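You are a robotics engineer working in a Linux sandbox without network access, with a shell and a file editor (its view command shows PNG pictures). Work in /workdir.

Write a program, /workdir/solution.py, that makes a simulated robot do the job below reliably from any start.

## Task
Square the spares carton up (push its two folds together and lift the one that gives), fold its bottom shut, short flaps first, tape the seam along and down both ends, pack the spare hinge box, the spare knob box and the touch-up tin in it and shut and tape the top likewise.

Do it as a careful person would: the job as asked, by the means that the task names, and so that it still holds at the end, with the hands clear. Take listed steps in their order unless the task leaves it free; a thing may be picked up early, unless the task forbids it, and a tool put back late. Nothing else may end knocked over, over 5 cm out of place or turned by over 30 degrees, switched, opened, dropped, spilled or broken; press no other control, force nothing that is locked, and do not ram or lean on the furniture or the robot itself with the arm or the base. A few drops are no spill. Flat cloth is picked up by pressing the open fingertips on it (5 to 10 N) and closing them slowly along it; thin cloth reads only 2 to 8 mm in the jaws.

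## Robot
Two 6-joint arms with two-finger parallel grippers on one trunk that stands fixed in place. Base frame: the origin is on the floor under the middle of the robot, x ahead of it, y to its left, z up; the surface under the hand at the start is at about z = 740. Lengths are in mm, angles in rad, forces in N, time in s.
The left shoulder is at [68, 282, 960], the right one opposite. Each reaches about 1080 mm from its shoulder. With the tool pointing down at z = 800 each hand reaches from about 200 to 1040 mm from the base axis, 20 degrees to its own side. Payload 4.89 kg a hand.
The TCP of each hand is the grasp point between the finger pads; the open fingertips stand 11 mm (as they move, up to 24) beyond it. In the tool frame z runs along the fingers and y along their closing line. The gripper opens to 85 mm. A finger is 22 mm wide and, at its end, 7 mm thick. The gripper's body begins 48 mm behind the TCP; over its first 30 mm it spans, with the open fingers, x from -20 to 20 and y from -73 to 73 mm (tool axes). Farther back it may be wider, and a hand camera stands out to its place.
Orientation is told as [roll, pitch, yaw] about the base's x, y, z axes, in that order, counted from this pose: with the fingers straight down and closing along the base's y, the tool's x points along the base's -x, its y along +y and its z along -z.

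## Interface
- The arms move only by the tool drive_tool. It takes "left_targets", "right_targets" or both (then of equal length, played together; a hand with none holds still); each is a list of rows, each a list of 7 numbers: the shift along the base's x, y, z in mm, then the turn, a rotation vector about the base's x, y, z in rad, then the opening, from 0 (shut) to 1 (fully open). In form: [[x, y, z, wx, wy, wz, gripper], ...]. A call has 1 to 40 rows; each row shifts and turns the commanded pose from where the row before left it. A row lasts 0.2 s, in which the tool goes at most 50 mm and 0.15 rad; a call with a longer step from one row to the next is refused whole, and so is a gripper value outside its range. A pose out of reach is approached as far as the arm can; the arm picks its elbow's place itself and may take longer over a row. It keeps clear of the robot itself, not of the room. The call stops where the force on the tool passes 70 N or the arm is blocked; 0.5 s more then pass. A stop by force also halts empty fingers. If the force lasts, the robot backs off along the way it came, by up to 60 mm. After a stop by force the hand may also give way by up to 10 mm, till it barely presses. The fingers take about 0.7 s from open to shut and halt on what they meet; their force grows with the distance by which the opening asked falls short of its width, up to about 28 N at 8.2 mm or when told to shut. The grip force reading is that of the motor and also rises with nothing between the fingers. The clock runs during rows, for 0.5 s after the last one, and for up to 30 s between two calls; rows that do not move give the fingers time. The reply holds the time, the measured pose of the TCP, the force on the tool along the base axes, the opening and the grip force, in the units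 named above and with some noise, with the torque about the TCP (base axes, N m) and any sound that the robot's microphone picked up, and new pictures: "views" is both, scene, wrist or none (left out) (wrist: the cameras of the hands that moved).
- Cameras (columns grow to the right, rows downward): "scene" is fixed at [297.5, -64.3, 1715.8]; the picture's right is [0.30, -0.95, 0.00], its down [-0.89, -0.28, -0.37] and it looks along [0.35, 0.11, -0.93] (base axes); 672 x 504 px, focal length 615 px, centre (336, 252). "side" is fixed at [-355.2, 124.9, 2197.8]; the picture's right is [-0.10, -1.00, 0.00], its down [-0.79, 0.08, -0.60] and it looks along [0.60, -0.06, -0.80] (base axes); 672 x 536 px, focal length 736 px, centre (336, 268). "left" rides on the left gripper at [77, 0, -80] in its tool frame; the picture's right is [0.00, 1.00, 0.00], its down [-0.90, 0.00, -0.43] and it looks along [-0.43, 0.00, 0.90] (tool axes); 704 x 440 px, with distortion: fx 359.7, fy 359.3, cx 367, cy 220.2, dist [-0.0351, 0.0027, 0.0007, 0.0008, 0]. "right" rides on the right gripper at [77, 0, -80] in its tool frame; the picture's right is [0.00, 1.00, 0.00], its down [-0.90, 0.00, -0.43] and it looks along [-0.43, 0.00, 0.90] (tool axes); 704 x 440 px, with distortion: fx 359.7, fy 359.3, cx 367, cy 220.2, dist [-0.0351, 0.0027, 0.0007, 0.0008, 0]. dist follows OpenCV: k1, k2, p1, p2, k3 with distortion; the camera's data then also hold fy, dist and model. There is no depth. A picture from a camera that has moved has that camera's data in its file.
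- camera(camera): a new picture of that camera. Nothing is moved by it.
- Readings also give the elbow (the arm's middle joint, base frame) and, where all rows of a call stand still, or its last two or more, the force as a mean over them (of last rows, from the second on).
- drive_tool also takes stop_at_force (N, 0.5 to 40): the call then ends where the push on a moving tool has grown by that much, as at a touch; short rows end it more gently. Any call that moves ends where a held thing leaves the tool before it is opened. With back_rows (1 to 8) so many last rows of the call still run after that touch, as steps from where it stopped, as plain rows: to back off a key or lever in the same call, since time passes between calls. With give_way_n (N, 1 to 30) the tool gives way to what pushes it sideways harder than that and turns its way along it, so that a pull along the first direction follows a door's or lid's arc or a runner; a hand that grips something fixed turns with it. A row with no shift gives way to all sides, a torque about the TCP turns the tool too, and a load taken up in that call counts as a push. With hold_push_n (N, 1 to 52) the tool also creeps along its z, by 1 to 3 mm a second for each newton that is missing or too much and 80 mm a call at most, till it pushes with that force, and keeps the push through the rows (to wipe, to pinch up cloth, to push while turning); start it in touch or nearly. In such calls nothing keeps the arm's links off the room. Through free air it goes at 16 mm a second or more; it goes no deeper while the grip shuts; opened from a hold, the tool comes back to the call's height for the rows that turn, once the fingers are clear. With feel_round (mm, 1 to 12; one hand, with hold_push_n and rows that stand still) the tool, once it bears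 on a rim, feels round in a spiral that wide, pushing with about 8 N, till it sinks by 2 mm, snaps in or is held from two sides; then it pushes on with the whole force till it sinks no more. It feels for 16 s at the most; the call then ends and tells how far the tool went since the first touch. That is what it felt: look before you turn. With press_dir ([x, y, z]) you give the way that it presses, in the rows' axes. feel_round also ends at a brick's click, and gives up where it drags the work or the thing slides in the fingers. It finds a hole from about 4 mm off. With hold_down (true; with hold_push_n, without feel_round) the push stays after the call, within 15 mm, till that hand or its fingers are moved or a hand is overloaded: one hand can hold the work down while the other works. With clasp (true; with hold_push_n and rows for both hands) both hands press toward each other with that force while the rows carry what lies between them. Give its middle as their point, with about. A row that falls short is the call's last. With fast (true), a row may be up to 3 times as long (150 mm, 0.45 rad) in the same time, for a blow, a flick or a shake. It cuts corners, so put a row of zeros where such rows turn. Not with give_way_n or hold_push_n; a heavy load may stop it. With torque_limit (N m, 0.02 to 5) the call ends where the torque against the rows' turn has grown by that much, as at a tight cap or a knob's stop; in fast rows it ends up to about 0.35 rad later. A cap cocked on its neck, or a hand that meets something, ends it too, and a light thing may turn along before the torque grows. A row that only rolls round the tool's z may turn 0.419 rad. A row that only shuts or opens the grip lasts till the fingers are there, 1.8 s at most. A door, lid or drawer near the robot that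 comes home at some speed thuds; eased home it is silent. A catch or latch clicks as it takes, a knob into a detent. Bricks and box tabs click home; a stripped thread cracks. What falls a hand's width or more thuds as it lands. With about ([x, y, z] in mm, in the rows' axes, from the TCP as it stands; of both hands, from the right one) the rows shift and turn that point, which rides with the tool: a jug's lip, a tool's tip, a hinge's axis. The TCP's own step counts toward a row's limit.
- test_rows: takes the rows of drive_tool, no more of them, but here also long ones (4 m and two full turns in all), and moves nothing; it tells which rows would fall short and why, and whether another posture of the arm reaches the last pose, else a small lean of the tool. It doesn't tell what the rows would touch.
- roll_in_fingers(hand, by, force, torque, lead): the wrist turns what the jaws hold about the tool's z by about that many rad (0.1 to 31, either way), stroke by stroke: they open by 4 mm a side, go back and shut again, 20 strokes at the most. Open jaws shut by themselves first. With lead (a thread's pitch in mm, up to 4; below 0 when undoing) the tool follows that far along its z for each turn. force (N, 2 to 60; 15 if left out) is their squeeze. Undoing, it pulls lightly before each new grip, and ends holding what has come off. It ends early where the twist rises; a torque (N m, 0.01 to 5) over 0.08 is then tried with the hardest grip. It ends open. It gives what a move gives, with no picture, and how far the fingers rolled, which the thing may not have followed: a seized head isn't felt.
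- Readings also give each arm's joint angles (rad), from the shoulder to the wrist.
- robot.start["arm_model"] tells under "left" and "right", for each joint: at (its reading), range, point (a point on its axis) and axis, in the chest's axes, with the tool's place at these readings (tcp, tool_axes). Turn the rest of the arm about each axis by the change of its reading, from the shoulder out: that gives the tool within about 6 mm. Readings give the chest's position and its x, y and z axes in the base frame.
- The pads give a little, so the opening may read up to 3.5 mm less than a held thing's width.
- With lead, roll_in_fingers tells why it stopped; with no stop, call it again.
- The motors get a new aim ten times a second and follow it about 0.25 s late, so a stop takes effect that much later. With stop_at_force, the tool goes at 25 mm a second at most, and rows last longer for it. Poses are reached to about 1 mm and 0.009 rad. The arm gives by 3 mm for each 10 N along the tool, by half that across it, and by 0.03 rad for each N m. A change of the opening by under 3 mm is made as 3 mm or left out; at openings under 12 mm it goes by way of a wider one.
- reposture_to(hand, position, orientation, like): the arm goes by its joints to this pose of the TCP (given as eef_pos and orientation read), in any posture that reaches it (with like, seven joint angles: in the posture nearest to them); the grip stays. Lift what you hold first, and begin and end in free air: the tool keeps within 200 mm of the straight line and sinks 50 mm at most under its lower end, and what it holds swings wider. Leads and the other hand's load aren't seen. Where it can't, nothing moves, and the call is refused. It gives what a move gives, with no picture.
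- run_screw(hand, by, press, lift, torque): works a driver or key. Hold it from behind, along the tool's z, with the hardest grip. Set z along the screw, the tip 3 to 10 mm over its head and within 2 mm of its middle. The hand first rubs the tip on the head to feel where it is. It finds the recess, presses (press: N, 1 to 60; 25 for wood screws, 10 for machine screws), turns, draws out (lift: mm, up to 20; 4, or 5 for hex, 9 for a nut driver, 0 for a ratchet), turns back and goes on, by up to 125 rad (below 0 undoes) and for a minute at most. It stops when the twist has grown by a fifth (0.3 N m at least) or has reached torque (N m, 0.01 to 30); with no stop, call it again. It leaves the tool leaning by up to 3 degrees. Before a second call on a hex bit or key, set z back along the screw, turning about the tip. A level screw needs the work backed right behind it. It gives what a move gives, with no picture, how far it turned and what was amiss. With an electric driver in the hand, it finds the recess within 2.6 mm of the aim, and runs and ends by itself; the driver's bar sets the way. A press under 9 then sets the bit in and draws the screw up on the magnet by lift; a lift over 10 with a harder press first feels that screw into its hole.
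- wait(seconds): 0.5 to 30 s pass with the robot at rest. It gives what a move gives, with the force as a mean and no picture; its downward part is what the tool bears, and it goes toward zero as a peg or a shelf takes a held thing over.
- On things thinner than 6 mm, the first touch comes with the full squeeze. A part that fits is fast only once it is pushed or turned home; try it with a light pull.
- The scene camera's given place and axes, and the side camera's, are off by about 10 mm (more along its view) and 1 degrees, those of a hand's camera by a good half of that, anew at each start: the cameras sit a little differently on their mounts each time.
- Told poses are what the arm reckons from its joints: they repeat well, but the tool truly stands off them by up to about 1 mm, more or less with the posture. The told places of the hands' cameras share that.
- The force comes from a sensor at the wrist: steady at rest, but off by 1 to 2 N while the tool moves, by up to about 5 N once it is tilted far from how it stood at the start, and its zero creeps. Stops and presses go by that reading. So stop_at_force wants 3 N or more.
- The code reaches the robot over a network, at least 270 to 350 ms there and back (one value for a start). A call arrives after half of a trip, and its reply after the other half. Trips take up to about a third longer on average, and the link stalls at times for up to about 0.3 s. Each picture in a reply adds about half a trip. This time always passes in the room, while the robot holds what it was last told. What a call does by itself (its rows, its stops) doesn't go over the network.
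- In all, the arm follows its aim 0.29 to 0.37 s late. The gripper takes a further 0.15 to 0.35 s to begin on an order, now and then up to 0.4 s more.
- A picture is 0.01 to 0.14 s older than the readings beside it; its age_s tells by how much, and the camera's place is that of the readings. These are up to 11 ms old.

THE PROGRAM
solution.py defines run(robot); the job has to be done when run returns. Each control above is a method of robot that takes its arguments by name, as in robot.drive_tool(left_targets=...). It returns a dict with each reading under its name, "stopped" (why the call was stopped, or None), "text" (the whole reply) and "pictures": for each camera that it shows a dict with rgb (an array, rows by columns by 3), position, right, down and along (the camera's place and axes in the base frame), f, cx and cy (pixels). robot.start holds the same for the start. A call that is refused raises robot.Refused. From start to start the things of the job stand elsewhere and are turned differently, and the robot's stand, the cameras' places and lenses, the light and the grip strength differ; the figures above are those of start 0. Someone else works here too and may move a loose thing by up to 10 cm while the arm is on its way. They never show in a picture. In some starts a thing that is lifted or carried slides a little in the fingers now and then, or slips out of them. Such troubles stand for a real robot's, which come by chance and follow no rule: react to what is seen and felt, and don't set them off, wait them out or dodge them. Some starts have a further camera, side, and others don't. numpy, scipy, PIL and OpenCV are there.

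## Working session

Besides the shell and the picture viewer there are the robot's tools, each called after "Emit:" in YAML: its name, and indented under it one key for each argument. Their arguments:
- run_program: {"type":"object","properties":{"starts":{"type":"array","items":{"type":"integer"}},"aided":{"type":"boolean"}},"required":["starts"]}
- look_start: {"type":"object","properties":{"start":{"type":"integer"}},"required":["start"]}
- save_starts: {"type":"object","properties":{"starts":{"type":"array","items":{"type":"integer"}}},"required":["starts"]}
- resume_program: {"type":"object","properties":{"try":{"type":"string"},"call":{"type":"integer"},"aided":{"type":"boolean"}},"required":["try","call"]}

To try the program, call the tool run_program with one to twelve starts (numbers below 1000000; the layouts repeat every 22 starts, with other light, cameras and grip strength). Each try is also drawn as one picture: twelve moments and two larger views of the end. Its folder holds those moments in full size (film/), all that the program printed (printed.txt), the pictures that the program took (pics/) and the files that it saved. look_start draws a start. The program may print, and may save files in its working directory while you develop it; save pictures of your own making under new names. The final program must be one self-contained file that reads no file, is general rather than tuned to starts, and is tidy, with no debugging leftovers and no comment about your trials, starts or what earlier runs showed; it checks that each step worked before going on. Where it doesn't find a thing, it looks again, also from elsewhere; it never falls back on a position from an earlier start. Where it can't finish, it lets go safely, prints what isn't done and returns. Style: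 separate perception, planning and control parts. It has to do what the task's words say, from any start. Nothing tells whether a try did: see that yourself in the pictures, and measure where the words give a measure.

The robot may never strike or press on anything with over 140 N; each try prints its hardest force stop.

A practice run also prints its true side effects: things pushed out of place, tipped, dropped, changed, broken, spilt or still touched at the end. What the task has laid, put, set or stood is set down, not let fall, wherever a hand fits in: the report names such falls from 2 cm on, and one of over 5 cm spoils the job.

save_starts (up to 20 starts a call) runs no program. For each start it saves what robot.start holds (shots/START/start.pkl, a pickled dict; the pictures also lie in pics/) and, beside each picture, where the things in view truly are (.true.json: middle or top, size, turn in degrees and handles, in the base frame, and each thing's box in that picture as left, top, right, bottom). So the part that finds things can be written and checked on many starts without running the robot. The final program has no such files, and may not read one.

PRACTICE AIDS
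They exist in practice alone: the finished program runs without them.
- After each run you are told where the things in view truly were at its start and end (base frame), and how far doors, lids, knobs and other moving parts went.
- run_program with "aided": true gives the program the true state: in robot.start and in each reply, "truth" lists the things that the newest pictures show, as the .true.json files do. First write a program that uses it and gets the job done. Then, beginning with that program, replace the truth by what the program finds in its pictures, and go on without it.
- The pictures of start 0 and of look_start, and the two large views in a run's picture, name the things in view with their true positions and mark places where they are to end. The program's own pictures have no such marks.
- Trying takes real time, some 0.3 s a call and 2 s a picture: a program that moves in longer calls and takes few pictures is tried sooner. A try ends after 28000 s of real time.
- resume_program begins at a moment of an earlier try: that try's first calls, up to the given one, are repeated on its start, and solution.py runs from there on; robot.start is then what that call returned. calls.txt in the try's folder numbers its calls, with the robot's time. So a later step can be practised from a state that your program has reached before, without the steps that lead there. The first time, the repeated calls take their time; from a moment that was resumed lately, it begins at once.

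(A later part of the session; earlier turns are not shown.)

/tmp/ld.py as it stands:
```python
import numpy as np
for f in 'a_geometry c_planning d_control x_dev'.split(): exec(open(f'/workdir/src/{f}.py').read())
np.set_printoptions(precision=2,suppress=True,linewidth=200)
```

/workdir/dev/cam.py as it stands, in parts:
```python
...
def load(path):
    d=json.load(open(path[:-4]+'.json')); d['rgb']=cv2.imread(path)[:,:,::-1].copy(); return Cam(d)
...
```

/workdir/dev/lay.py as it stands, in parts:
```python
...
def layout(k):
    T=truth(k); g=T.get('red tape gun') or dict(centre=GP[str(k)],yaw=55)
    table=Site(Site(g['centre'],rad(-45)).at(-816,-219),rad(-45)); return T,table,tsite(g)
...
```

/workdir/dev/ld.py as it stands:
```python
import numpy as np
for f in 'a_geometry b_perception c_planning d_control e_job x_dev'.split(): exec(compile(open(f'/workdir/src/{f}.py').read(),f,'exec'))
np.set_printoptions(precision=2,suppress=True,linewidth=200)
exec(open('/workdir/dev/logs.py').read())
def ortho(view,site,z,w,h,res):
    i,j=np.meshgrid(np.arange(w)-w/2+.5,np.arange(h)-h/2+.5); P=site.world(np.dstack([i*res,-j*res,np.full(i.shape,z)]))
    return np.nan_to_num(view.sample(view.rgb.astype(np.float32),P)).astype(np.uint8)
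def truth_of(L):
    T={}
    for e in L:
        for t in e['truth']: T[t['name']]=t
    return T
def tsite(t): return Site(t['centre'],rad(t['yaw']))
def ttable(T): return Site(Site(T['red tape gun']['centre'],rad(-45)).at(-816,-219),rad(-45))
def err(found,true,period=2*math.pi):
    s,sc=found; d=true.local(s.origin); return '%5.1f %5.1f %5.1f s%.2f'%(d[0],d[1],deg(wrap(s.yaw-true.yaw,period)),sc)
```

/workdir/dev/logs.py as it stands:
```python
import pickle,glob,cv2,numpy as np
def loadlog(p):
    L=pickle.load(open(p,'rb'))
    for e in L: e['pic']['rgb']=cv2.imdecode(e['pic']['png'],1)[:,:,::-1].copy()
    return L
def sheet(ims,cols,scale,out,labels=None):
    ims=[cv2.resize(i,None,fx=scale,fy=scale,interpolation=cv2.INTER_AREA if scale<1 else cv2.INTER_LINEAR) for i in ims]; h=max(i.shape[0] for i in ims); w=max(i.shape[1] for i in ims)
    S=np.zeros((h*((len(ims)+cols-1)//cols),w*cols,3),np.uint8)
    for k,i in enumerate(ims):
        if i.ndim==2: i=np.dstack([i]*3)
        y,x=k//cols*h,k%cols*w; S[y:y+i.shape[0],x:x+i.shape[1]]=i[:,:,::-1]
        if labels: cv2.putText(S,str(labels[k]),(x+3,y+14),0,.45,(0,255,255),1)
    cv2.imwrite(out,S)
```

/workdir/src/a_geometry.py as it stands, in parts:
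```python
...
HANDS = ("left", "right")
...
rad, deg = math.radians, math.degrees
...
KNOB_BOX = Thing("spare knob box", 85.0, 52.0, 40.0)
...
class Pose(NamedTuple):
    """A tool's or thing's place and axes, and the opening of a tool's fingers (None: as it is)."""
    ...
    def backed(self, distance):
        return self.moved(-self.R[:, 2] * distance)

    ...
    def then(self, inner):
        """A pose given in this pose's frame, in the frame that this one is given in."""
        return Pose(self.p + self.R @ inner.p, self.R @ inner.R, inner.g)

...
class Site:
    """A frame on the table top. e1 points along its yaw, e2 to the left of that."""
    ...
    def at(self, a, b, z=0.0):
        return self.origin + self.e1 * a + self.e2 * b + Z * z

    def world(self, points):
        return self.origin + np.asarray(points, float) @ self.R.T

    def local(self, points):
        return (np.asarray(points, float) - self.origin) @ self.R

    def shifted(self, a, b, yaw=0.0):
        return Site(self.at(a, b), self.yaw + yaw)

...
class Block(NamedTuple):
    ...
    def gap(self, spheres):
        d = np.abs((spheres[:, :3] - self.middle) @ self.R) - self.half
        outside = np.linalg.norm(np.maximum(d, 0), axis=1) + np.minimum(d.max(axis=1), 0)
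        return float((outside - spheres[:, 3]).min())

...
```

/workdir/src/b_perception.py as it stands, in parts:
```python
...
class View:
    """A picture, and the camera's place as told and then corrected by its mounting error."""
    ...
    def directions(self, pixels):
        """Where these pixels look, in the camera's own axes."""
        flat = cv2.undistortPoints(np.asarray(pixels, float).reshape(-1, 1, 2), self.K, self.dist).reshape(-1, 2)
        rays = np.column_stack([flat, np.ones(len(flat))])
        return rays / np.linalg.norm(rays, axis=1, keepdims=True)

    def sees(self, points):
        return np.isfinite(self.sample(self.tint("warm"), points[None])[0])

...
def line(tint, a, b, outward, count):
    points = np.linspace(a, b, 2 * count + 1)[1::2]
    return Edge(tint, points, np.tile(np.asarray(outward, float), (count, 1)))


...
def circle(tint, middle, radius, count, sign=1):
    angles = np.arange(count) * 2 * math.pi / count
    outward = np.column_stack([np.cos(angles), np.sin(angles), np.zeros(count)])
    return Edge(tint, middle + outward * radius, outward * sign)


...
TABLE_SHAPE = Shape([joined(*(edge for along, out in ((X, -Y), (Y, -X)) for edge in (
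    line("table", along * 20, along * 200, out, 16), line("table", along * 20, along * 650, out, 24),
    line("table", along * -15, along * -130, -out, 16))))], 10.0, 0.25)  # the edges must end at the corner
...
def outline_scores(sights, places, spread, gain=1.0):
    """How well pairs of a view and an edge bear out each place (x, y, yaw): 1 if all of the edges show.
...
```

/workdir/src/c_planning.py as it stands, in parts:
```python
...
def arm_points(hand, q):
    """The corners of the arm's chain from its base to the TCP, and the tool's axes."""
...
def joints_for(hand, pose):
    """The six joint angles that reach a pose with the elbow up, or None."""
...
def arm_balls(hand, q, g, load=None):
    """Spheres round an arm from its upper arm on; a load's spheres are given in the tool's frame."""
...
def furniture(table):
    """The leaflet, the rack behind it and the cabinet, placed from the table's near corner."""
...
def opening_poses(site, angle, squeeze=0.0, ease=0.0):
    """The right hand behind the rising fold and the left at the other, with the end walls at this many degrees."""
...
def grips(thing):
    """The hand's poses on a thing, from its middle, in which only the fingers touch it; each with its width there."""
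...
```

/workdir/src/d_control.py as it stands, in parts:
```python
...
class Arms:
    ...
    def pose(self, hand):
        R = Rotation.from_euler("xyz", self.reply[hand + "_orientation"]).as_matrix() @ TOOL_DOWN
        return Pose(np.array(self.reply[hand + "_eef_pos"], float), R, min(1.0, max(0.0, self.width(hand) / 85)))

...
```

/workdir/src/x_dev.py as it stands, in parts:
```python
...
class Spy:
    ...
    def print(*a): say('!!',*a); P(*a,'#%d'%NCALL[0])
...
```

View /workdir/v/a.png

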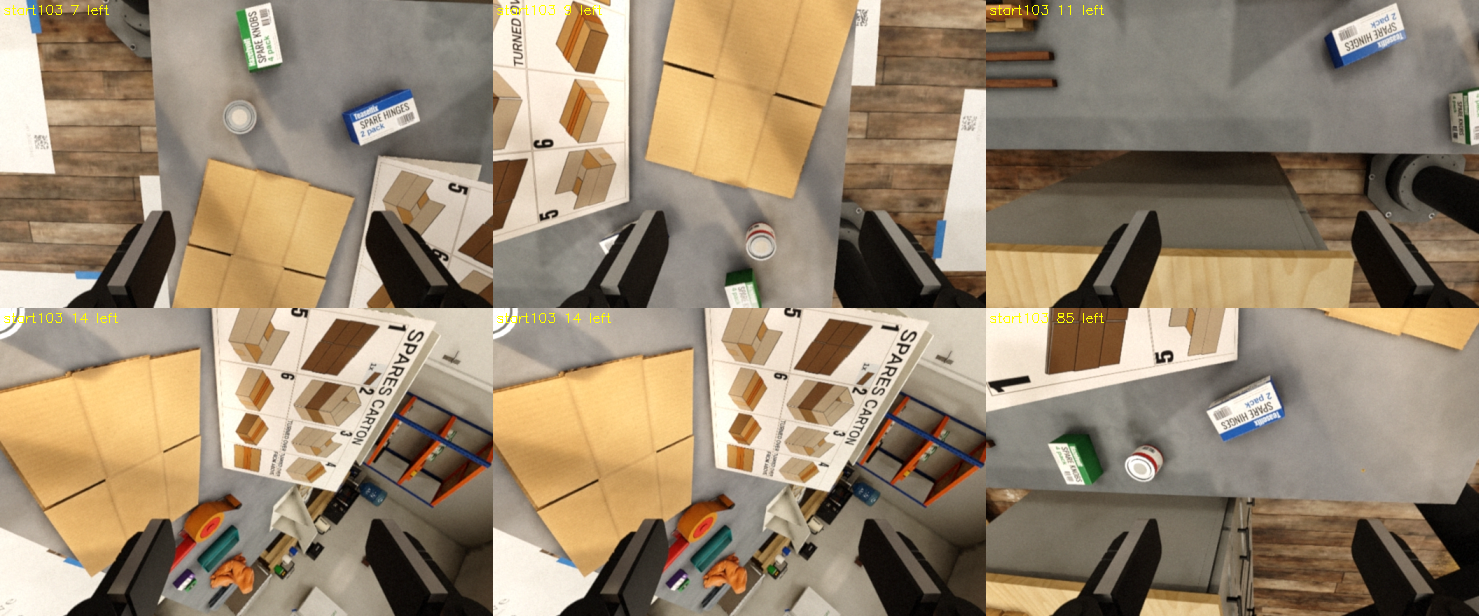

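```bash
cd /workdir && echo 104; sed -n 9,62p runs/047_start104/out.txt | cut -c1-260; echo 106; grep -n -B8 -A3 -m2 "forearm" runs/047_start106/out.txt | cut -c1-300; sed -n 9,10p runs/047_start106/out.txt
```

```text
104
errors [ 2.6 -0.6  2.2  5.1  0.2 -8.7] [ 6.   1.2  7.3  0.8  5.5 -3.4]
table [407.9 -18.7] -45.2 [818.7 136.6  29. ] A [648.2 -61.8] -79 B [634.1 -47.6] -37
STEP 1 clear the working space #35 t89 real325
  close touch-up tin [729.4  50.8] -45 s0.72 err [ 0.1 -1.8] 0.0 z21 t0
  grip #41 |l F[ 0.8 -0.8  0.3] w51.2 |r F[0.2 0.2 0.3] w85.3 
    INJECT touch-up tin #45 table [ 90.  472.9  95. ] carton [-304.   428.4   95. ]
!! Trouble in the step 'clear the working space': a held thing left the fingers.
  inspect touch-up tin #54 table [ 87.8 480.1  21. ] up [0.0, 0.0, 1.0] yaw73 foot0 s0.63 err [ 0.3 -0.5  0. ] truetilt 0 yaw -1.0
STEP 2 clear the working space #54 t172 real388
  close spare knob box [607.2  -5.7] 142 s0.64 err [-0.6  0.5] -0.3 z20 t0
  grip #59 |l F[-0.3 -0.3  0.2] w51.2 |r F[-0.5 -0.1  0.3] w85.3 
  put True 0.7 #64 |l F[ 0.4 -0.9  0.2] w51.2 |r F[-0.  -0.1  0.2] w85.3 
  close spare knob box [960.3 403.6] 135 s0.75 err [-1.2 -0.6] -0.2 z20 t0
STEP 3 clear the working space #67 t209 real422
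  close spare hinge box [ 527.8 -114.9] 103 s0.94 err [-1.  -0.5] -0.1 z20 t0
  grip #73 |l F[ 0.1 -1.6  0.8] w52.7 |r F[-0.1  0.1  0.2] w85.3 
  put True 0.5 #78 |l F[ 0.6 -0.9  0.5] w53.1 |r F[-0.1 -0.1 -0.2] w85.3 
  close spare hinge box [896.7 341.5] 135 s0.69 err [-0.8 -0.1] 0.1 z20 t0
STEP 4 square the carton up #81 t251 real461
  close carton [ 721.1 -268.3] -45 s0.65 err [ 1.  -0.8] 0.4 z2 t0
  pinch #87 |l F[-1.6 -1.1 -0.5] w34.4 |r F[ 2.1 -0.  -0.5] w34.4 
  close carton [647.8 -62.5] -79 s0.73 err [ 1.3 -1.5] -0.3 z2 t0
  squeeze #96 |l F[-6.4 -0.3  1.7] w34.4 |r F[ 7.4 -0.3 -0.8] w34.4 
  squeeze #97 |l F[-9.8 -1.3  2.1] w34.4 |r F[ 9.4  0.2 -1.2] w34.4 
  squeeze #98 |l F[-13.6  -1.    2.5] w34.4 |r F[13.2  0.5 -1.2] w34.4 
  squeeze #99 |l F[-16.8  -2.5   2.7] w34.4 |r F[17.9  0.9 -0.5] w34.4 
  squeeze #100 |l F[-21.   -1.6   3. ] w34.4 |r F[21.   0.5  0.3] w34.4 
  squeeze #101 |l F[-23.5  -2.5   3.7] w34.4 |r F[23.4  0.5  0.2] w34.4 
  squeeze #102 |l F[-23.4  -2.4   3.7] w34.4 |r F[22.9  0.1  0.6] w34.4 
    STOP #103 stopped in row 36 (left hand): the arm was blocked (forearm on something outside); the commanded pose is now the measured one [623.2  74.3 788.5] [ 665.2 -156.3  931.1] 34.4 34.4 t333
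!! Trouble in the step 'square the carton up': stopped in row 36 (left hand): the arm was blocked (forearm on something outside); the commanded pose is now the measured one.
    HEARD #104 thud
  carton tube50 #108 [-16.    1.5] -0.5 s0.80 true [-2.7 -0.8  2. ] y-0.2 t0 lw=50
STEP 5 stand it bottom up #108 t343 real576
  clasp 4 #114 |l F[-10.3  -1.2  -0.9] w69.5 |r F[8.5 3.2 4.5] w69.5 
  over #116 |l F[-11.   -1.1   0.8] w69.3 |r F[10.5 -1.1  1.9] w67.6 
  down True 130.5 #117 |l F[-2.8 -1.   0.6] w68.5 |r F[ 3.3 -1.1  1.1] w67.6 
  carton UPTURNED_OPEN #122 [ 0.3 -4.2] 8.6 s0.41 true [-24.8 -85.7 136. ] y-4.4 t90 lw=81
STEP 6 fold its bottom shut #122 t381 real615
  clasp 4 #128 |l F[-7.9  0.  -0.8] w68.0 |r F[8.4 0.2 0.9] w68.5 
  over #130 |l F[-7.1 -4.6 -1.6] w68.0 |r F[7.  3.8 0.9] w68.5 
  down True 134.4 #131 |l F[-1.6 -2.  -1.6] w68.0 |r F[1.9 1.5 0.7] w68.0 
  carton UPTURNED_OPEN #136 [10.1 -2.7] 3.3 s0.47 true [-28.9 -83.4 136. ] y-4.1 t90 lw=81
!! Trouble in the step 'fold its bottom shut': a hand met something on its way in.
  carton UPTURNED_OPEN #143 [ 4.8 -1.1] 2.8 s0.49 true [-37.4 -79.1 136. ] y-6.9 t90 lw=78
  clasp 3 #148 |l F[-8.  -0.6 -0.4] w68.5 |r F[ 7.7 -0.   1.2] w68.5 
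  over #150 |l F[-7.  -0.2 -0.8] w68.5 |r F[ 7.3 -0.4  0.8] w68.5 
  down True 135.4 #151 |l F[-2.3 -1.  -1.6] w68.0 |r F[ 1.8 -0.1  1.1] w68.5 
  carton UPTURNED_OPEN #156 [14.8  4.7] 4.5 s0.50 true [-30.9 -82.8 136. ] y-2.4 t90 lw=80
  clasp 3 #161 |l F[-8.  -0.4  0.2] w68.5 |r F[ 7.7 -0.   0.8] w68.5 
  over #163 |l F[-7.1 -0.  -1.4] w68.0 |r F[ 7.5 -0.3  0.8] w68.5 
  down True 135.3 #164 |l F[-2.5 -0.6 -1. ] w68.0 |r F[ 1.6 -0.1  1.2] w68.5 
  carton UPTURNED_OPEN #169 [13.3  0.6] 4.7 s0.51 true [-29.7 -83.8 136. ] y-2.5 t90 lw=80
  clasp 4 #175 |l F[-10.4  -0.4   0.1] w68.5 |r F[9.7 0.  0.2] w68.5 
106
223-  carton UPRIGHT_OPEN #584 [1.5 0.5] 0.2 s0.74 true [-4.5 85.5 53. ] y0.5 t90 
224-  inspect spare knob box #592 table [140.6 352.9  20. ] up [-0.0, 0.0, -1.0] yaw28 foot0 s0.86 err [ -75.6 -146.5    0. ] truetilt 0 yaw -45.0
225-  inspect spare knob box #600 table [140.1 352.2  20. ] up [-0.0, -0.0, -1.0] yaw29 foot0 s0.87 err [ -76.5 -146.6    0. ] truetilt 0 yaw -45.0
226-  rescue spare knob box grip [-24.5  -0.   -8. ] z [0.0, 0.0, 1.0] lean0 w52 to [ 90. 370.  20.] up [-0.0, -0.0, -1.0] lean0
227-  rescue grip False 52.0 #603 |l F[ 0.   0.3 -0.2] w51.1 |r F[-0.3  0.4 -1.8] w85.2 
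228-  put True -0.6 #607 |l F[ 0.   1.1 -0.4] w51.1 |r F[-1.1  0.1 -1.4] w85.2 
229-  inspect spare knob box #619 table [ 90.2 370.5  20. ] up [-0.0, 0.0, -1.0] yaw-9 foot0 s0.87 err [-0.8  0.6  0. ] truetilt 180 yaw -9.0
230-  rescue spare knob box grip [ 0.  0. -8.] z [0.56, -0.0, 0.83] lean34 w52 to [ 90.  370.   42.5] up [-1.0, 0.0, 0.0] lean56
231:    STOP #621 stopped in row 9 (left hand): the arm was blocked (forearm on something outside); the commanded pose is now the measured one [697.  235.  804.8] [ 430.7 -520.1 1170. ] 65.2 85.2 t1757
232:!! Trouble in the step 'pack the spare knob box': stopped in row 9 (left hand): the arm was blocked (forearm on something outside); the commanded pose is now the measured one.
233-  carton UPRIGHT_OPEN #624 [ 0.2 -0.5] -0.3 s0.71 true [-5.2 85.9 53. ] y0.8 t90 bbf=90 fbf=90 lbf=90 lw=88 rbf=90
234-  inspect spare knob box #633 table [ 90.  370.6  20. ] up [-0.0, 0.0, -1.0] yaw-9 foot0 s0.87 err [-1.   0.8  0. ] truetilt 180 yaw -9.0
235-  rescue spare knob box grip [ 0.  0. -8.] z [0.56, -0.0, 0.83] lean34 w52 to [ 90.  370.   42.5] up [-1.0, 0.0, 0.0] lean56
errors [ 3.1  2.8 -6.7  2.  11.5 -0.3] [ -3.   -2.6 -10.5  -8.4  -1.6  -4. ]
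table [395.5  40.2] -45.0 [820.2 150.5  29. ] A [650.  -16.2] -79 B [621.7  12.1] -37
```

```bash
cd /workdir && cat > /tmp/t23.py <<'E'
exec(open('/workdir/dev/lay.py').read())
st=pickle.load(open('runs/047_start104/states.pkl','rb'))[4]
table=Site(*st['table']); A=Site((647.8,-62.5),rad(-79)); F=furniture(table)
for ang in (60,70,80,90,100):
    p=opening_poses(A,ang)['left']; q=joints_for('left',p); pts,_=arm_points('left',q)
    print(ang,p.p,'gap',F['cabinet'].gap(arm_balls('left',q,.4)),[table.local(x).astype(int).tolist() for x in pts[2:7]])
L=loadlog('runs/047_start106/log.pkl'); st=pickle.load(open('runs/047_start106/states.pkl','rb'))[4]; table=Site(*st['table']); F=furniture(table)
e=[e for e in L if e['n']==619][0]; pose=Pose(*e['pose'])
for g,w in grips(KNOB_BOX):
    if np.allclose(g.p,(0,0,-8)) and np.allclose(g.R[:,2],(0.556,0,0.831),atol=.02):
        for b in (55,20,0):
            p=pose.then(g).backed(b); q=joints_for('left',p)
            if q is None: continue
            pts,_=arm_points('left',q); print(p.p,'gap',F['cabinet'].gap(arm_balls('left',q,.4)),[table.local(x).astype(int).tolist() for x in pts[2:7]])
E
python3 /tmp/t23.py; python3 - <<'E'
import cv2,numpy as np
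a=cv2.imread('/workdir/start0/pics/000_side.png'); b=cv2.imread('/workdir/start0/pics/000_scene.png'); b=cv2.copyMakeBorder(b,0,32,0,0,0)
cv2.imwrite('/workdir/v/a.png',np.hstack([a,b]))
E
```

```text
60 [621.7   71.78 766.68] gap 90.69542687651199 [[-260, 72, 554], [-325, 186, 554], [-110, 308, 250], [-47, 198, 250], [38, 247, 261]]
70 [621.34  73.62 767.03] gap 80.94214502188962 [[-262, 80, 555], [-330, 192, 555], [-128, 315, 243], [-62, 206, 243], [22, 258, 256]]
80 [620.98  75.48 767.23] gap 70.72921986023727 [[-262, 88, 555], [-334, 198, 555], [-145, 321, 234], [-75, 215, 234], [6, 268, 250]]
90 [620.62  77.35 767.3 ] gap 60.17330099552855 [[-262, 98, 554], [-336, 206, 554], [-161, 327, 225], [-89, 223, 225], [-8, 279, 243]]
100 [620.25  79.22 767.22] gap 49.458150069251616 [[-260, 109, 551], [-338, 214, 551], [-177, 333, 214], [-102, 230, 214], [-23, 289, 234]]
[691.   243.51 813.73] gap 70.69521502611022 [[-233, 94, 568], [-322, 190, 568], [-190, 311, 219], [-105, 217, 219], [-43, 274, 274]]
[710.2  240.4  784.63] gap 47.69297096786133 [[-210, 113, 545], [-298, 210, 545], [-174, 323, 190], [-89, 229, 190], [-27, 285, 245]]
[721.16 238.62 768.  ] gap 37.025445589483766 [[-198, 124, 530], [-286, 221, 530], [-165, 330, 173], [-80, 236, 173], [-18, 291, 229]]
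[691.   243.51 813.73] gap 70.69521502611022 [[-233, 94, 568], [-322, 190, 568], [-190, 311, 219], [-105, 217, 219], [-43, 274, 274]]
[710.2  240.4  784.63] gap 47.69297096786133 [[-210, 113, 545], [-298, 210, 545], [-174, 323, 190], [-89, 229, 190], [-27, 285, 245]]
[721.16 238.62 768.  ] gap 37.025445589483766 [[-198, 124, 530], [-286, 221, 530], [-165, 330, 173], [-80, 236, 173], [-18, 291, 229]]
```

View /workdir/v/a.png

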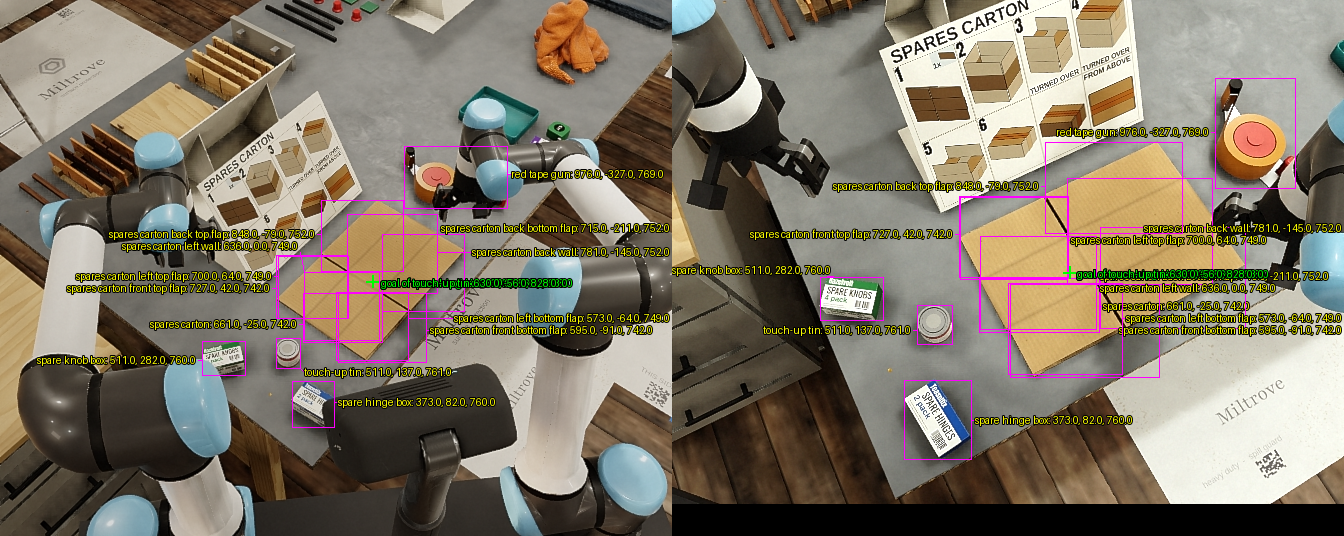

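```bash
cd /workdir && cat > /tmp/t24.py <<'E'
exec(open('/workdir/dev/ld.py').read())
import sys
run=sys.argv[1]
L=loadlog(f'runs/{run}/log.pkl'); st=pickle.load(open(f'runs/{run}/states.pkl','rb'))[2]; table=Site(*st['table'])
ims=[];names=[];seen=[]
for e in L:
    if e['cam'] not in HANDS: continue
    v=View(e['cam'],e['pic'],np.array(st['err'][e['cam']]))
    if v.sees(table.at(-120,400,150)[None])[0] and all(np.linalg.norm(v.position-p)>80 for p in seen):
        seen.append(v.position); im=v.rgb.copy()
        for a,b in (((-110,415,160),(-110,800,160)),((-110,415,160),(-400,415,160)),((-110,415,160),(-110,415,-300)),((0,0,0),(0,900,0))):
            P=table.world(np.linspace(a,b,60)); loc=(P-v.position)@v.R; loc=loc[loc[:,2]>30]; loc=loc[np.abs(loc[:,:2]/loc[:,2:]).max(axis=1)<1.3]
            if len(loc):
              for u in cv2.projectPoints(loc,np.zeros(3),np.zeros(3),v.K,v.dist)[0][:,0]: cv2.circle(im,tuple(int(x) for x in u),2,(255,0,0),-1)
        ims.append(im); names.append('%d %s'%(e['n'],table.local(v.position).astype(int)))
print(names)
sheet(ims[:6],2,1.0,'/workdir/v/a.png',names[:6])
E
python3 /tmp/t24.py 047_start106
```

```text
['88 [277 408 402]', '148 [489 -39 347]', '162 [455 -15 447]', '253 [491  74 285]', '530 [286 307 313]', '536 [ 89 127 316]', '594 [324 325 402]', '615 [ 89 571 317]']
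```

View /workdir/v/a.png

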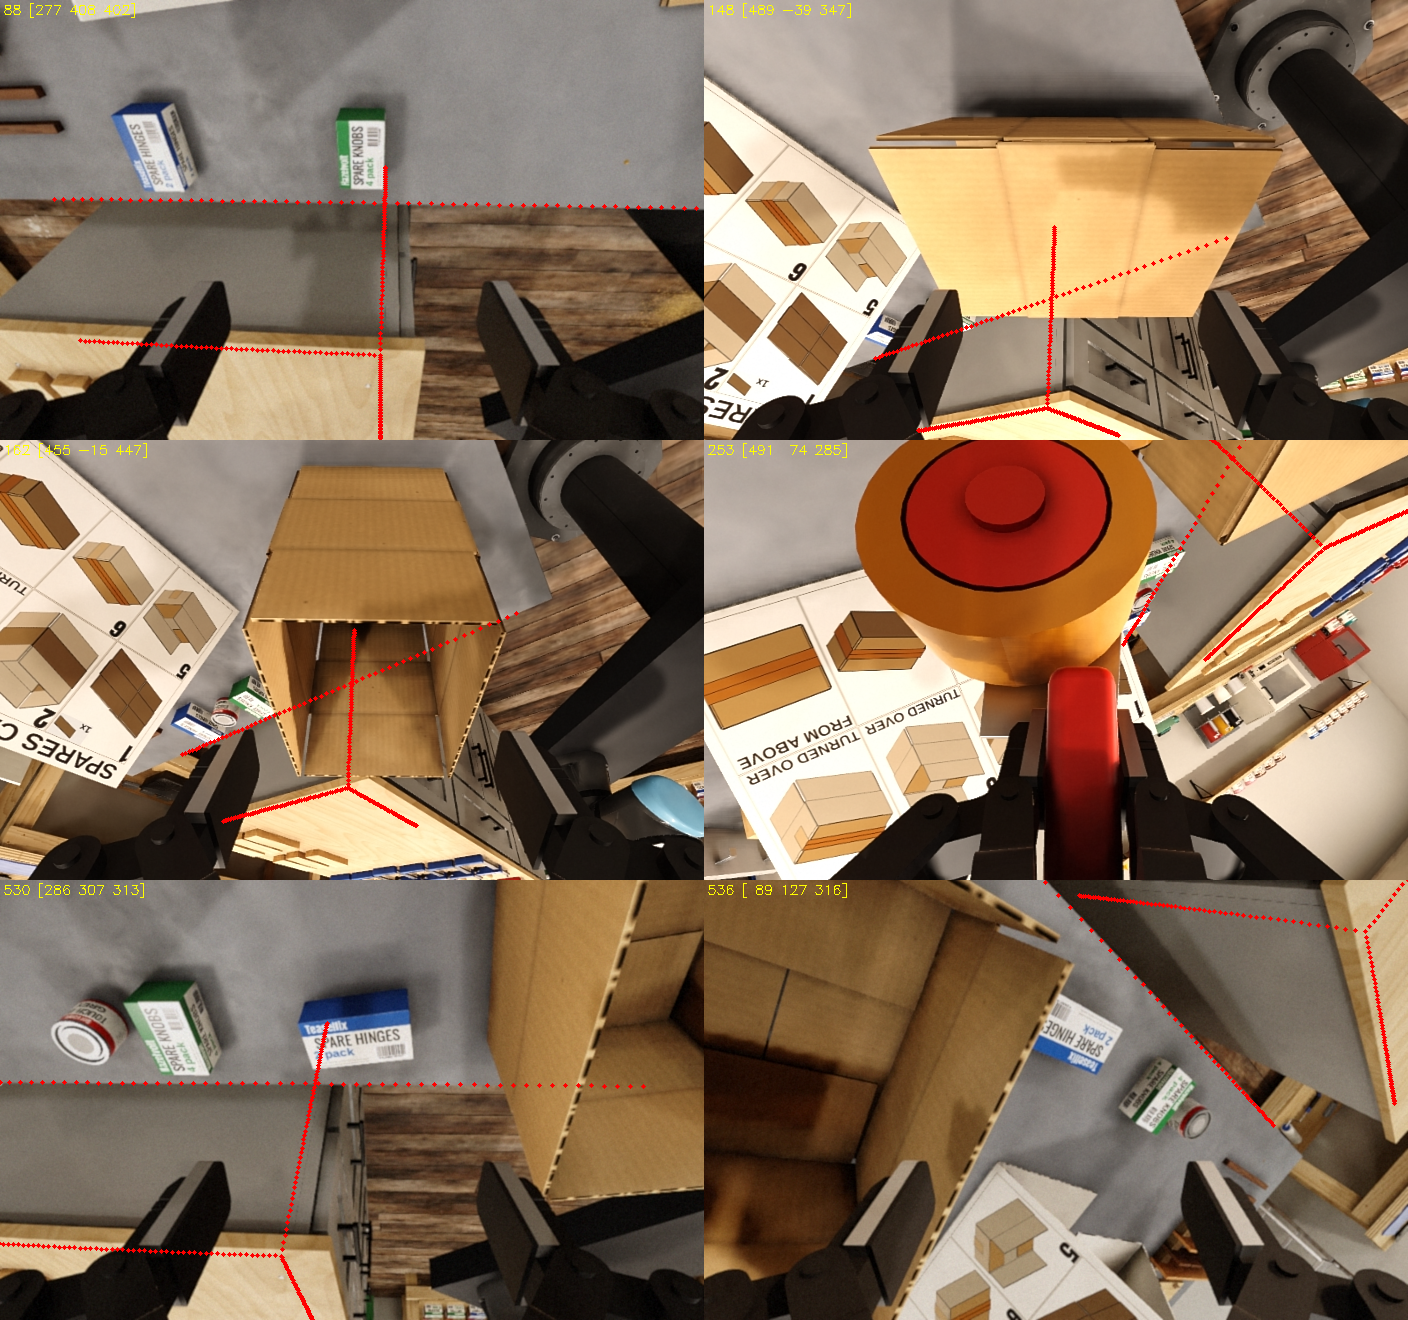

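```bash
cd /workdir && cat > /tmp/t25.py <<'E'
exec(open('/workdir/dev/ld.py').read())
run='047_start106'
L=loadlog(f'runs/{run}/log.pkl'); st=pickle.load(open(f'runs/{run}/states.pkl','rb'))[2]; table=Site(*st['table'])
def tri(obs):
    A=np.zeros((3,3)); b=np.zeros(3); rays=[]
    for n,px in obs:
        e=[e for e in L if e['n']==n][0]; v=View(e['cam'],e['pic'],np.array(st['err'][e['cam']])); d=v.directions([px])[0]@v.R.T; M=np.eye(3)-np.outer(d,d); A+=M; b+=M@v.position; rays.append((v.position,M))
    p=np.linalg.solve(A,b); print(table.local(p),[round(np.linalg.norm(M@(p-o)),1) for o,M in rays])
tri([(88,(425,350)),(530,(354,382)),(148,(364,397))])
tri([(88,(425,338)),(530,(353,356)),(148,(364,387))])
tri([(88,(62,127)),(536,(1282-704,1160-880))])
E
python3 /tmp/t25.py; grep -n "'leaf\|leaf" /dev/null; python3 - <<'E'
exec(open('/workdir/dev/lay.py').read())
T,_,_=layout(0); print([n for n in T])
E
```

```text
[-95.7  350.39 160.16] [np.float64(12.6), np.float64(18.7), np.float64(9.6)]
[-97.41 351.3  138.44] [np.float64(10.6), np.float64(14.9), np.float64(7.5)]
[ 94.37 774.29  74.57] [np.float64(45.0), np.float64(45.0)]
['spares carton', 'spare hinge box', 'spares carton inside', 'spare knob box', 'touch-up tin', 'spares carton back bottom flap', 'spares carton front bottom flap', 'spares carton left bottom flap', 'spares carton back wall', 'spares carton left wall', 'carton leaflet', 'spares carton left top flap', 'spares carton back top flap', 'spares carton front top flap', 'red tape gun']
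```

```bash
cd /workdir && cat > /tmp/t26.py <<'E'
exec(open('/workdir/dev/ld.py').read())
run='047_start106'
L=loadlog(f'runs/{run}/log.pkl'); st=pickle.load(open(f'runs/{run}/states.pkl','rb'))[2]; table=Site(*st['table'])
ims=[];names=[]
for e in L:
    if e['n'] in (88,530,594,615,148,536):
        v=View(e['cam'],e['pic'],np.array(st['err'][e['cam']]))
        for z in (160,):
            im=ortho(v,table.shifted(-130,400),z,300,300,1.0).copy()
            for k in range(0,300,50): cv2.line(im,(k,0),(k,299),(255,0,0),1); cv2.line(im,(0,k),(299,k),(255,0,0),1)
            ims.append(im); names.append('%d'%e['n'])
cv2.imwrite('/workdir/v/a.png',np.hstack(ims)[:,:,::-1]); print(names)
E
python3 /tmp/t26.py
```

```text
['88', '148', '530', '536', '594', '615']
```

View /workdir/v/a.png

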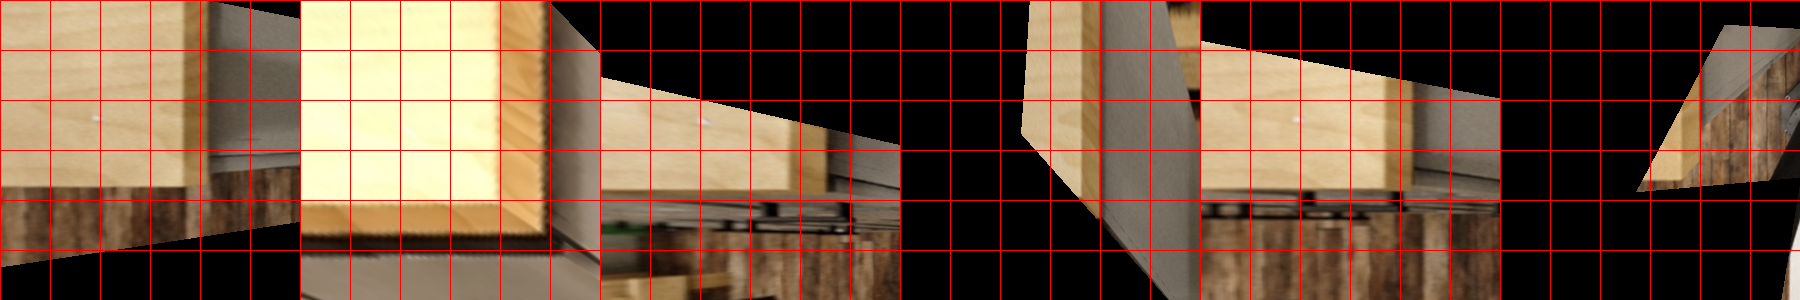

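```bash
cd /workdir && cat > /tmp/t27.py <<'E'
exec(open('/workdir/dev/ld.py').read())
import glob
ims=[]
for d in sorted(glob.glob('runs/04[247]_start*')):
    try: L=loadlog(f'{d}/log.pkl'); st=list(pickle.load(open(f'{d}/states.pkl','rb')).values())[-1]; table=Site(*st['table'])
    except Exception as x: continue
    best=None
    for e in L:
        if e['cam']!='left': continue
        v=View(e['cam'],e['pic'],np.array(st['err'][e['cam']])); pts=table.world([(-106+a,363+b,153) for a in (-30,30) for b in (-30,30)])
        dist=np.linalg.norm(v.position-pts[0])
        if v.sees(pts).all() and (best is None or dist<best[0]): best=(dist,v)
    if best:
        im=ortho(best[1],table.shifted(-106,363),153,160,160,1.0).copy(); cv2.line(im,(80,0),(80,80),(255,0,0),1); cv2.line(im,(0,80),(80,80),(255,0,0),1); cv2.putText(im,d[14:],(2,150),0,.5,(0,0,255),1); ims.append(im)
while len(ims)%10: ims.append(ims[0]*0)
cv2.imwrite('/workdir/v/a.png',np.vstack([np.hstack(ims[i:i+10]) for i in range(0,len(ims),10)])[:,:,::-1])
E
python3 /tmp/t27.py
```

```text
(no output)
```

View /workdir/v/a.png

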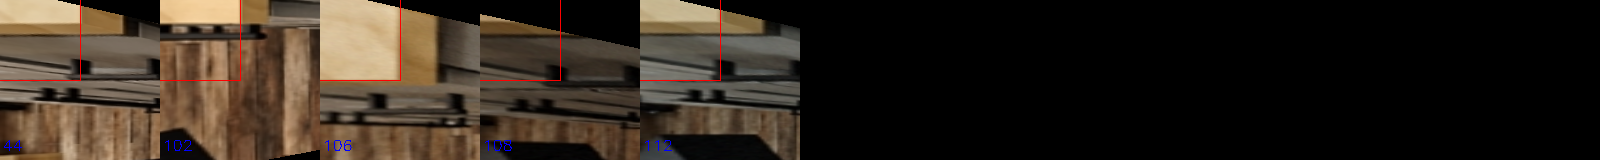

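```bash
cd /workdir && cat > /tmp/t28.py <<'E'
exec(open('/workdir/dev/ld.py').read())
import glob,re
done=set()
for d in sorted(glob.glob('runs/04[0-7]_start*')+glob.glob('runs/039_start*')):
    k=int(d.split('start')[1])
    if k%22 in done: continue
    try: L=pickle.load(open(f'{d}/log.pkl','rb')); st=list(pickle.load(open(f'{d}/states.pkl','rb')).values())[0]; table=Site(*st['table'])
    except Exception as x: continue
    T={}
    for e in L[:30]:
        for t in e['truth']: T.setdefault(t['name'],t)
    if 'red tape gun' not in T: continue
    done.add(k%22); lf=T.get('carton leaflet')
    print(k%22,d[5:],'corner s,t',(table.origin@Site((0,0),rad(-45)).R)[:2].astype(int),'gun',table.local(T['red tape gun']['centre'])[:2].astype(int),'leaflet',lf and (table.local(lf['centre'])[:2].astype(int),lf['yaw']),'A',table.local(Site(*st['A']).origin)[:2],'B',table.local(Site(*st['B']).origin)[:2])
E
python3 /tmp/t28.py; ls runs | tail -40 | tr '\n' ' '; ls shots | tr '\n' ' '
```

```text
1 039_start1 corner s,t [150 151] gun [819 211] leaflet (array([484, 460]), -51.0) A [280. 140.] B [340. 140.]
12 041_start12 corner s,t [251 301] gun [819 206] leaflet (array([457, 467]), -48.0) A [220. 140.] B [180. 140.]
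3 041_start3 corner s,t [256 149] gun [815 203] leaflet (array([395, 445]), -41.0) A [220. 140.] B [280. 140.]
9 041_start9 corner s,t [251 200] gun [819 209] leaflet (array([513, 504]), -47.0) A [220. 140.] B [260. 140.]
0 042_start44 corner s,t [100 251] gun [820 209] leaflet (array([468, 488]), -45.0) A [320. 140.] B [360. 140.]
17 042_start61 corner s,t [248 252] gun [822 208] leaflet (array([470, 487]), -45.0) A [220. 140.] B [180. 140.]
19 042_start63 corner s,t [250 250] gun [820 211] leaflet (array([401, 511]), -44.0) A [220. 140.] B [180. 140.]
21 042_start65 corner s,t [201 251] gun [820 206] leaflet (array([431, 512]), -41.0) A [260. 140.] B [260. 140.]
13 044_start101 corner s,t [203 252] gun [819 202] leaflet (array([469, 483]), -45.0) A [260. 140.] B [260. 140.]
14 047_start102 corner s,t [199 250] gun [821 209] leaflet (array([479, 488]), -41.0) A [260. 140.] B [260. 140.]
15 047_start103 corner s,t [251 250] gun [819 207] leaflet (array([469, 468]), -49.0) A [220. 140.] B [180. 140.]
16 047_start104 corner s,t [301 275] gun [818 136] leaflet (array([462, 429]), -38.0) A [200. 140.] B [180. 140.]
18 047_start106 corner s,t [251 308] gun [820 150] leaflet (array([470, 461]), -46.0) A [220. 140.] B [180. 140.]
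20 047_start108 corner s,t [204 200] gun [817 203] leaflet (array([468, 485]), -45.0) A [260. 140.] B [300. 140.]
2 047_start112 corner s,t [202 199] gun [819 206] leaflet (array([454, 481]), -41.0) A [260. 140.] B [300. 140.]
034_start0 035_start0 036_start0 037_start0 038_start10 038_start12 038_start18 038_start3 038_start4 038_start5 038_start8 038_start9 039_start1 040_start1 041_start12 041_start3 041_start9 042_start12 042_start3 042_start44 042_start61 042_start63 042_start65 043_start61 044_start100 044_start101 044_start3 044_start44 044_start63 044_start65 045_start65 046_start65 047_start102 047_start103 047_start104 047_start106 047_start108 047_start110 047_start111 047_start112 0 1 10 11 12 13 14 15 16 17 18 19 2 20 21 22 23 24 25 26 27 28 29 3 30 31 32 33 34 35 36 37 38 39 4 5 6 7 8 9 
```

```bash
cd /workdir && grep -h "^table" runs/047_start10[46]/out.txt; cat > /tmp/t29.py <<'E'
exec(open('/workdir/dev/ld.py').read())
ims=[];names=[]
for run in ('047_start104','047_start106'):
    L=loadlog(f'runs/{run}/log.pkl'); st=pickle.load(open(f'runs/{run}/states.pkl','rb'))[1]; table=Site(*st['table'])
    for e in L[:4]:
        v=View(e['cam'],e['pic'],np.array(st['err'].get(e['cam'],np.zeros(6)))); im=v.rgb.copy()
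        for a,b in (((0,0,0),(0,650,0)),((0,0,0),(650,0,0))):
            P=table.world(np.linspace(a,b,30)); loc=(P-v.position)@v.R; loc=loc[loc[:,2]>30]; loc=loc[np.abs(loc[:,:2]/loc[:,2:]).max(axis=1)<1.3]
            if len(loc):
              for u in cv2.projectPoints(loc,np.zeros(3),np.zeros(3),v.K,v.dist)[0][:,0]: cv2.circle(im,tuple(int(x) for x in u),3,(255,0,0),-1)
        ims.append(cv2.resize(im,(704,440))); names.append('%d %s'%(e['n'],e['cam']))
sheet(ims,4,0.6,'/workdir/v/a.png',names)
E
python3 /tmp/t29.py
```

```text
table [336.5 -68.3] -45.1 s0.56
table [355.8 -68.7] -46.0 s0.40
table [407.9 -18.7] -45.2 [818.7 136.6  29. ] A [648.2 -61.8] -79 B [634.1 -47.6] -37
table [344.2   7.8] -44.8 s0.51
table [363.2   0. ] -45.1 s0.44
table [395.5  40.2] -45.0 [820.2 150.5  29. ] A [650.  -16.2] -79 B [621.7  12.1] -37
```

View /workdir/v/a.png

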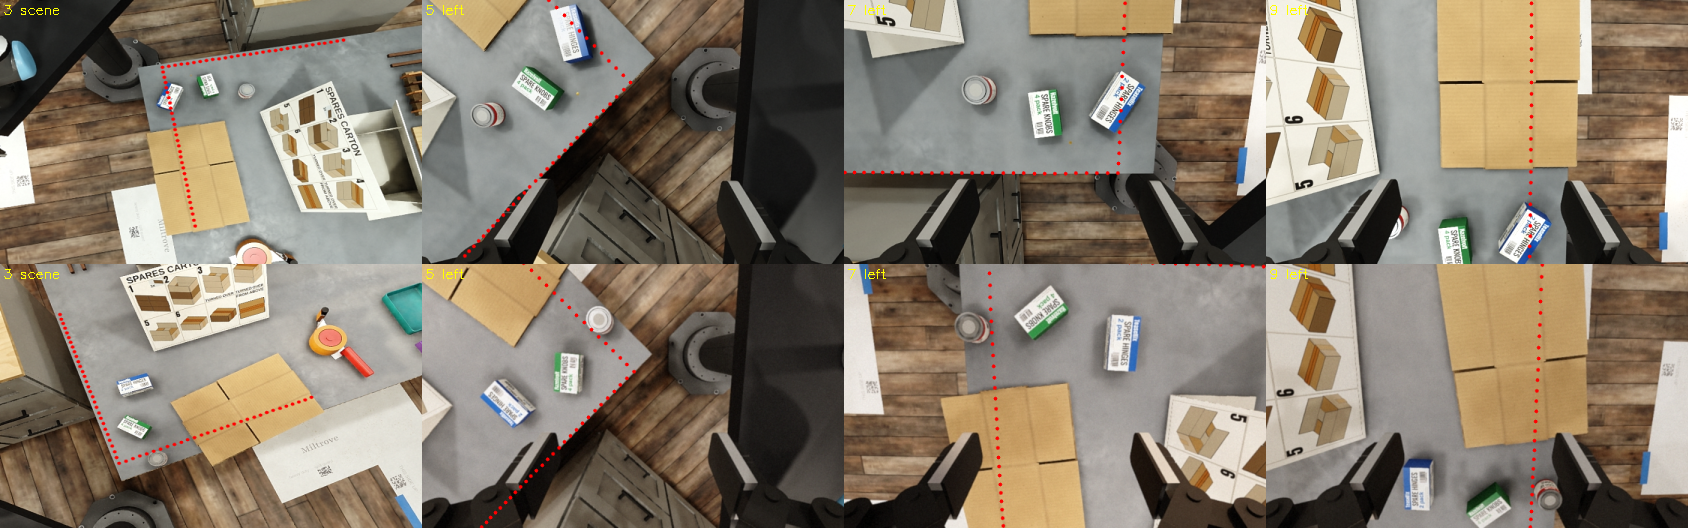

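```bash
cd /workdir && cat > /tmp/t30.py <<'E'
exec(open('/workdir/dev/ld.py').read())
for run,dt in (('047_start104',-72),('047_start106',-57)):
    L=loadlog(f'runs/{run}/log.pkl'); st=pickle.load(open(f'runs/{run}/states.pkl','rb'))[1]; table=Site(*st['table'])
    V=[View(e['cam'],e['pic'],np.array(st['err'][e['cam']])) for e in L if 6<e['n']<=35 and e['cam'] in HANDS]
    offs=np.arange(-90,21,3.)
    places=np.array([[*table.at(0,o)[:2],table.yaw] for o in offs])
    print(run,len(V),offs.astype(int))
    for sp in (10,5,2.5):
        print(sp,(outline_scores([(v,TABLE_SHAPE.edges[0]) for v in V],places,sp)*1000).astype(int))
    for v in V: print(table.local(v.position).astype(int),(outline_scores([(v,TABLE_SHAPE.edges[0])],np.array([[*table.at(0,o)[:2],table.yaw] for o in (dt-3,dt,dt+3,0)]),3)*100).astype(int),end=' | ')
    print()
E
python3 /tmp/t30.py
```

```text
047_start104 14 [-90 -87 -84 -81 -78 -75 -72 -69 -66 -63 -60 -57 -54 -51 -48 -45 -42 -39 -36 -33 -30 -27 -24 -21 -18 -15 -12  -9  -6  -3   0   3   6   9  12  15  18]
10 [55 62 67 70 70 71 71 72 71 66 63 61 61 60 61 60 61 61 62 63 64 60 61 63 63 66 66 68 69 71 71 71 72 71 72 77 77]
5 [53 54 57 65 69 70 70 63 59 60 61 62 62 62 61 60 60 63 63 64 61 63 64 64 64 67 70 70 70 71 71 70 70 70 74 78 77]
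2.5 [46 47 49 49 60 63 54 51 53 52 53 54 54 55 54 53 55 56 56 55 55 56 57 58 56 59 62 61 61 62 64 62 59 61 65 66 68]
[171 112 437] [39 30 19 21] | [370  87 432] [0 0 0 0] | [ 96 484 437] [22 23 23 30] | [113  78 319] [0 0 0 0] | [198  19 397] [0 0 0 0] | [287 -53 287] [1 1 2 3] | [408 -36 296] [0 0 0 1] | [302  92 396] [0 0 0 0] | [753  71 427] [0 0 0 0] | [651  19 317] [12 12 13 16] | [467  90 411] [12 12 12 15] | [442 -60 289] [4 3 4 5] | [270  44 339] [0 0 0 0] | [363   1 400] [0 0 0 0] | 
047_start106 14 [-90 -87 -84 -81 -78 -75 -72 -69 -66 -63 -60 -57 -54 -51 -48 -45 -42 -39 -36 -33 -30 -27 -24 -21 -18 -15 -12  -9  -6  -3   0   3   6   9  12  15  18]
10 [37 37 39 41 42 43 47 52 56 56 57 56 56 55 52 47 44 46 46 47 48 51 53 55 56 59 60 61 62 62 62 62 63 63 62 60 59]
5 [37 38 39 40 42 43 45 44 45 54 57 57 54 47 44 44 45 46 46 46 48 52 53 54 57 56 56 57 57 59 62 62 61 60 58 59 60]
2.5 [35 36 37 37 39 40 41 40 40 42 52 52 44 42 43 42 42 44 43 44 46 47 49 51 50 51 52 51 50 54 57 56 56 54 53 54 55]
[177 141 446] [18 18  6  6] | [434 114 446] [0 0 0 2] | [ 95 504 445] [23 22 22 28] | [112  96 325] [0 0 0 0] | [200  36 404] [0 0 0 0] | [290 -36 292] [3 3 3 4] | [413 -17 301] [0 0 1 2] | [301 112 402] [0 0 0 0] | [765 107 446] [0 0 0 0] | [675  42 322] [14 14 14 17] | [482 116 429] [11 11 12 13] | [459 -51 290] [5 5 5 6] | [272  48 342] [0 0 0 0] | [359  10 404] [0 0 0 0] | 
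```

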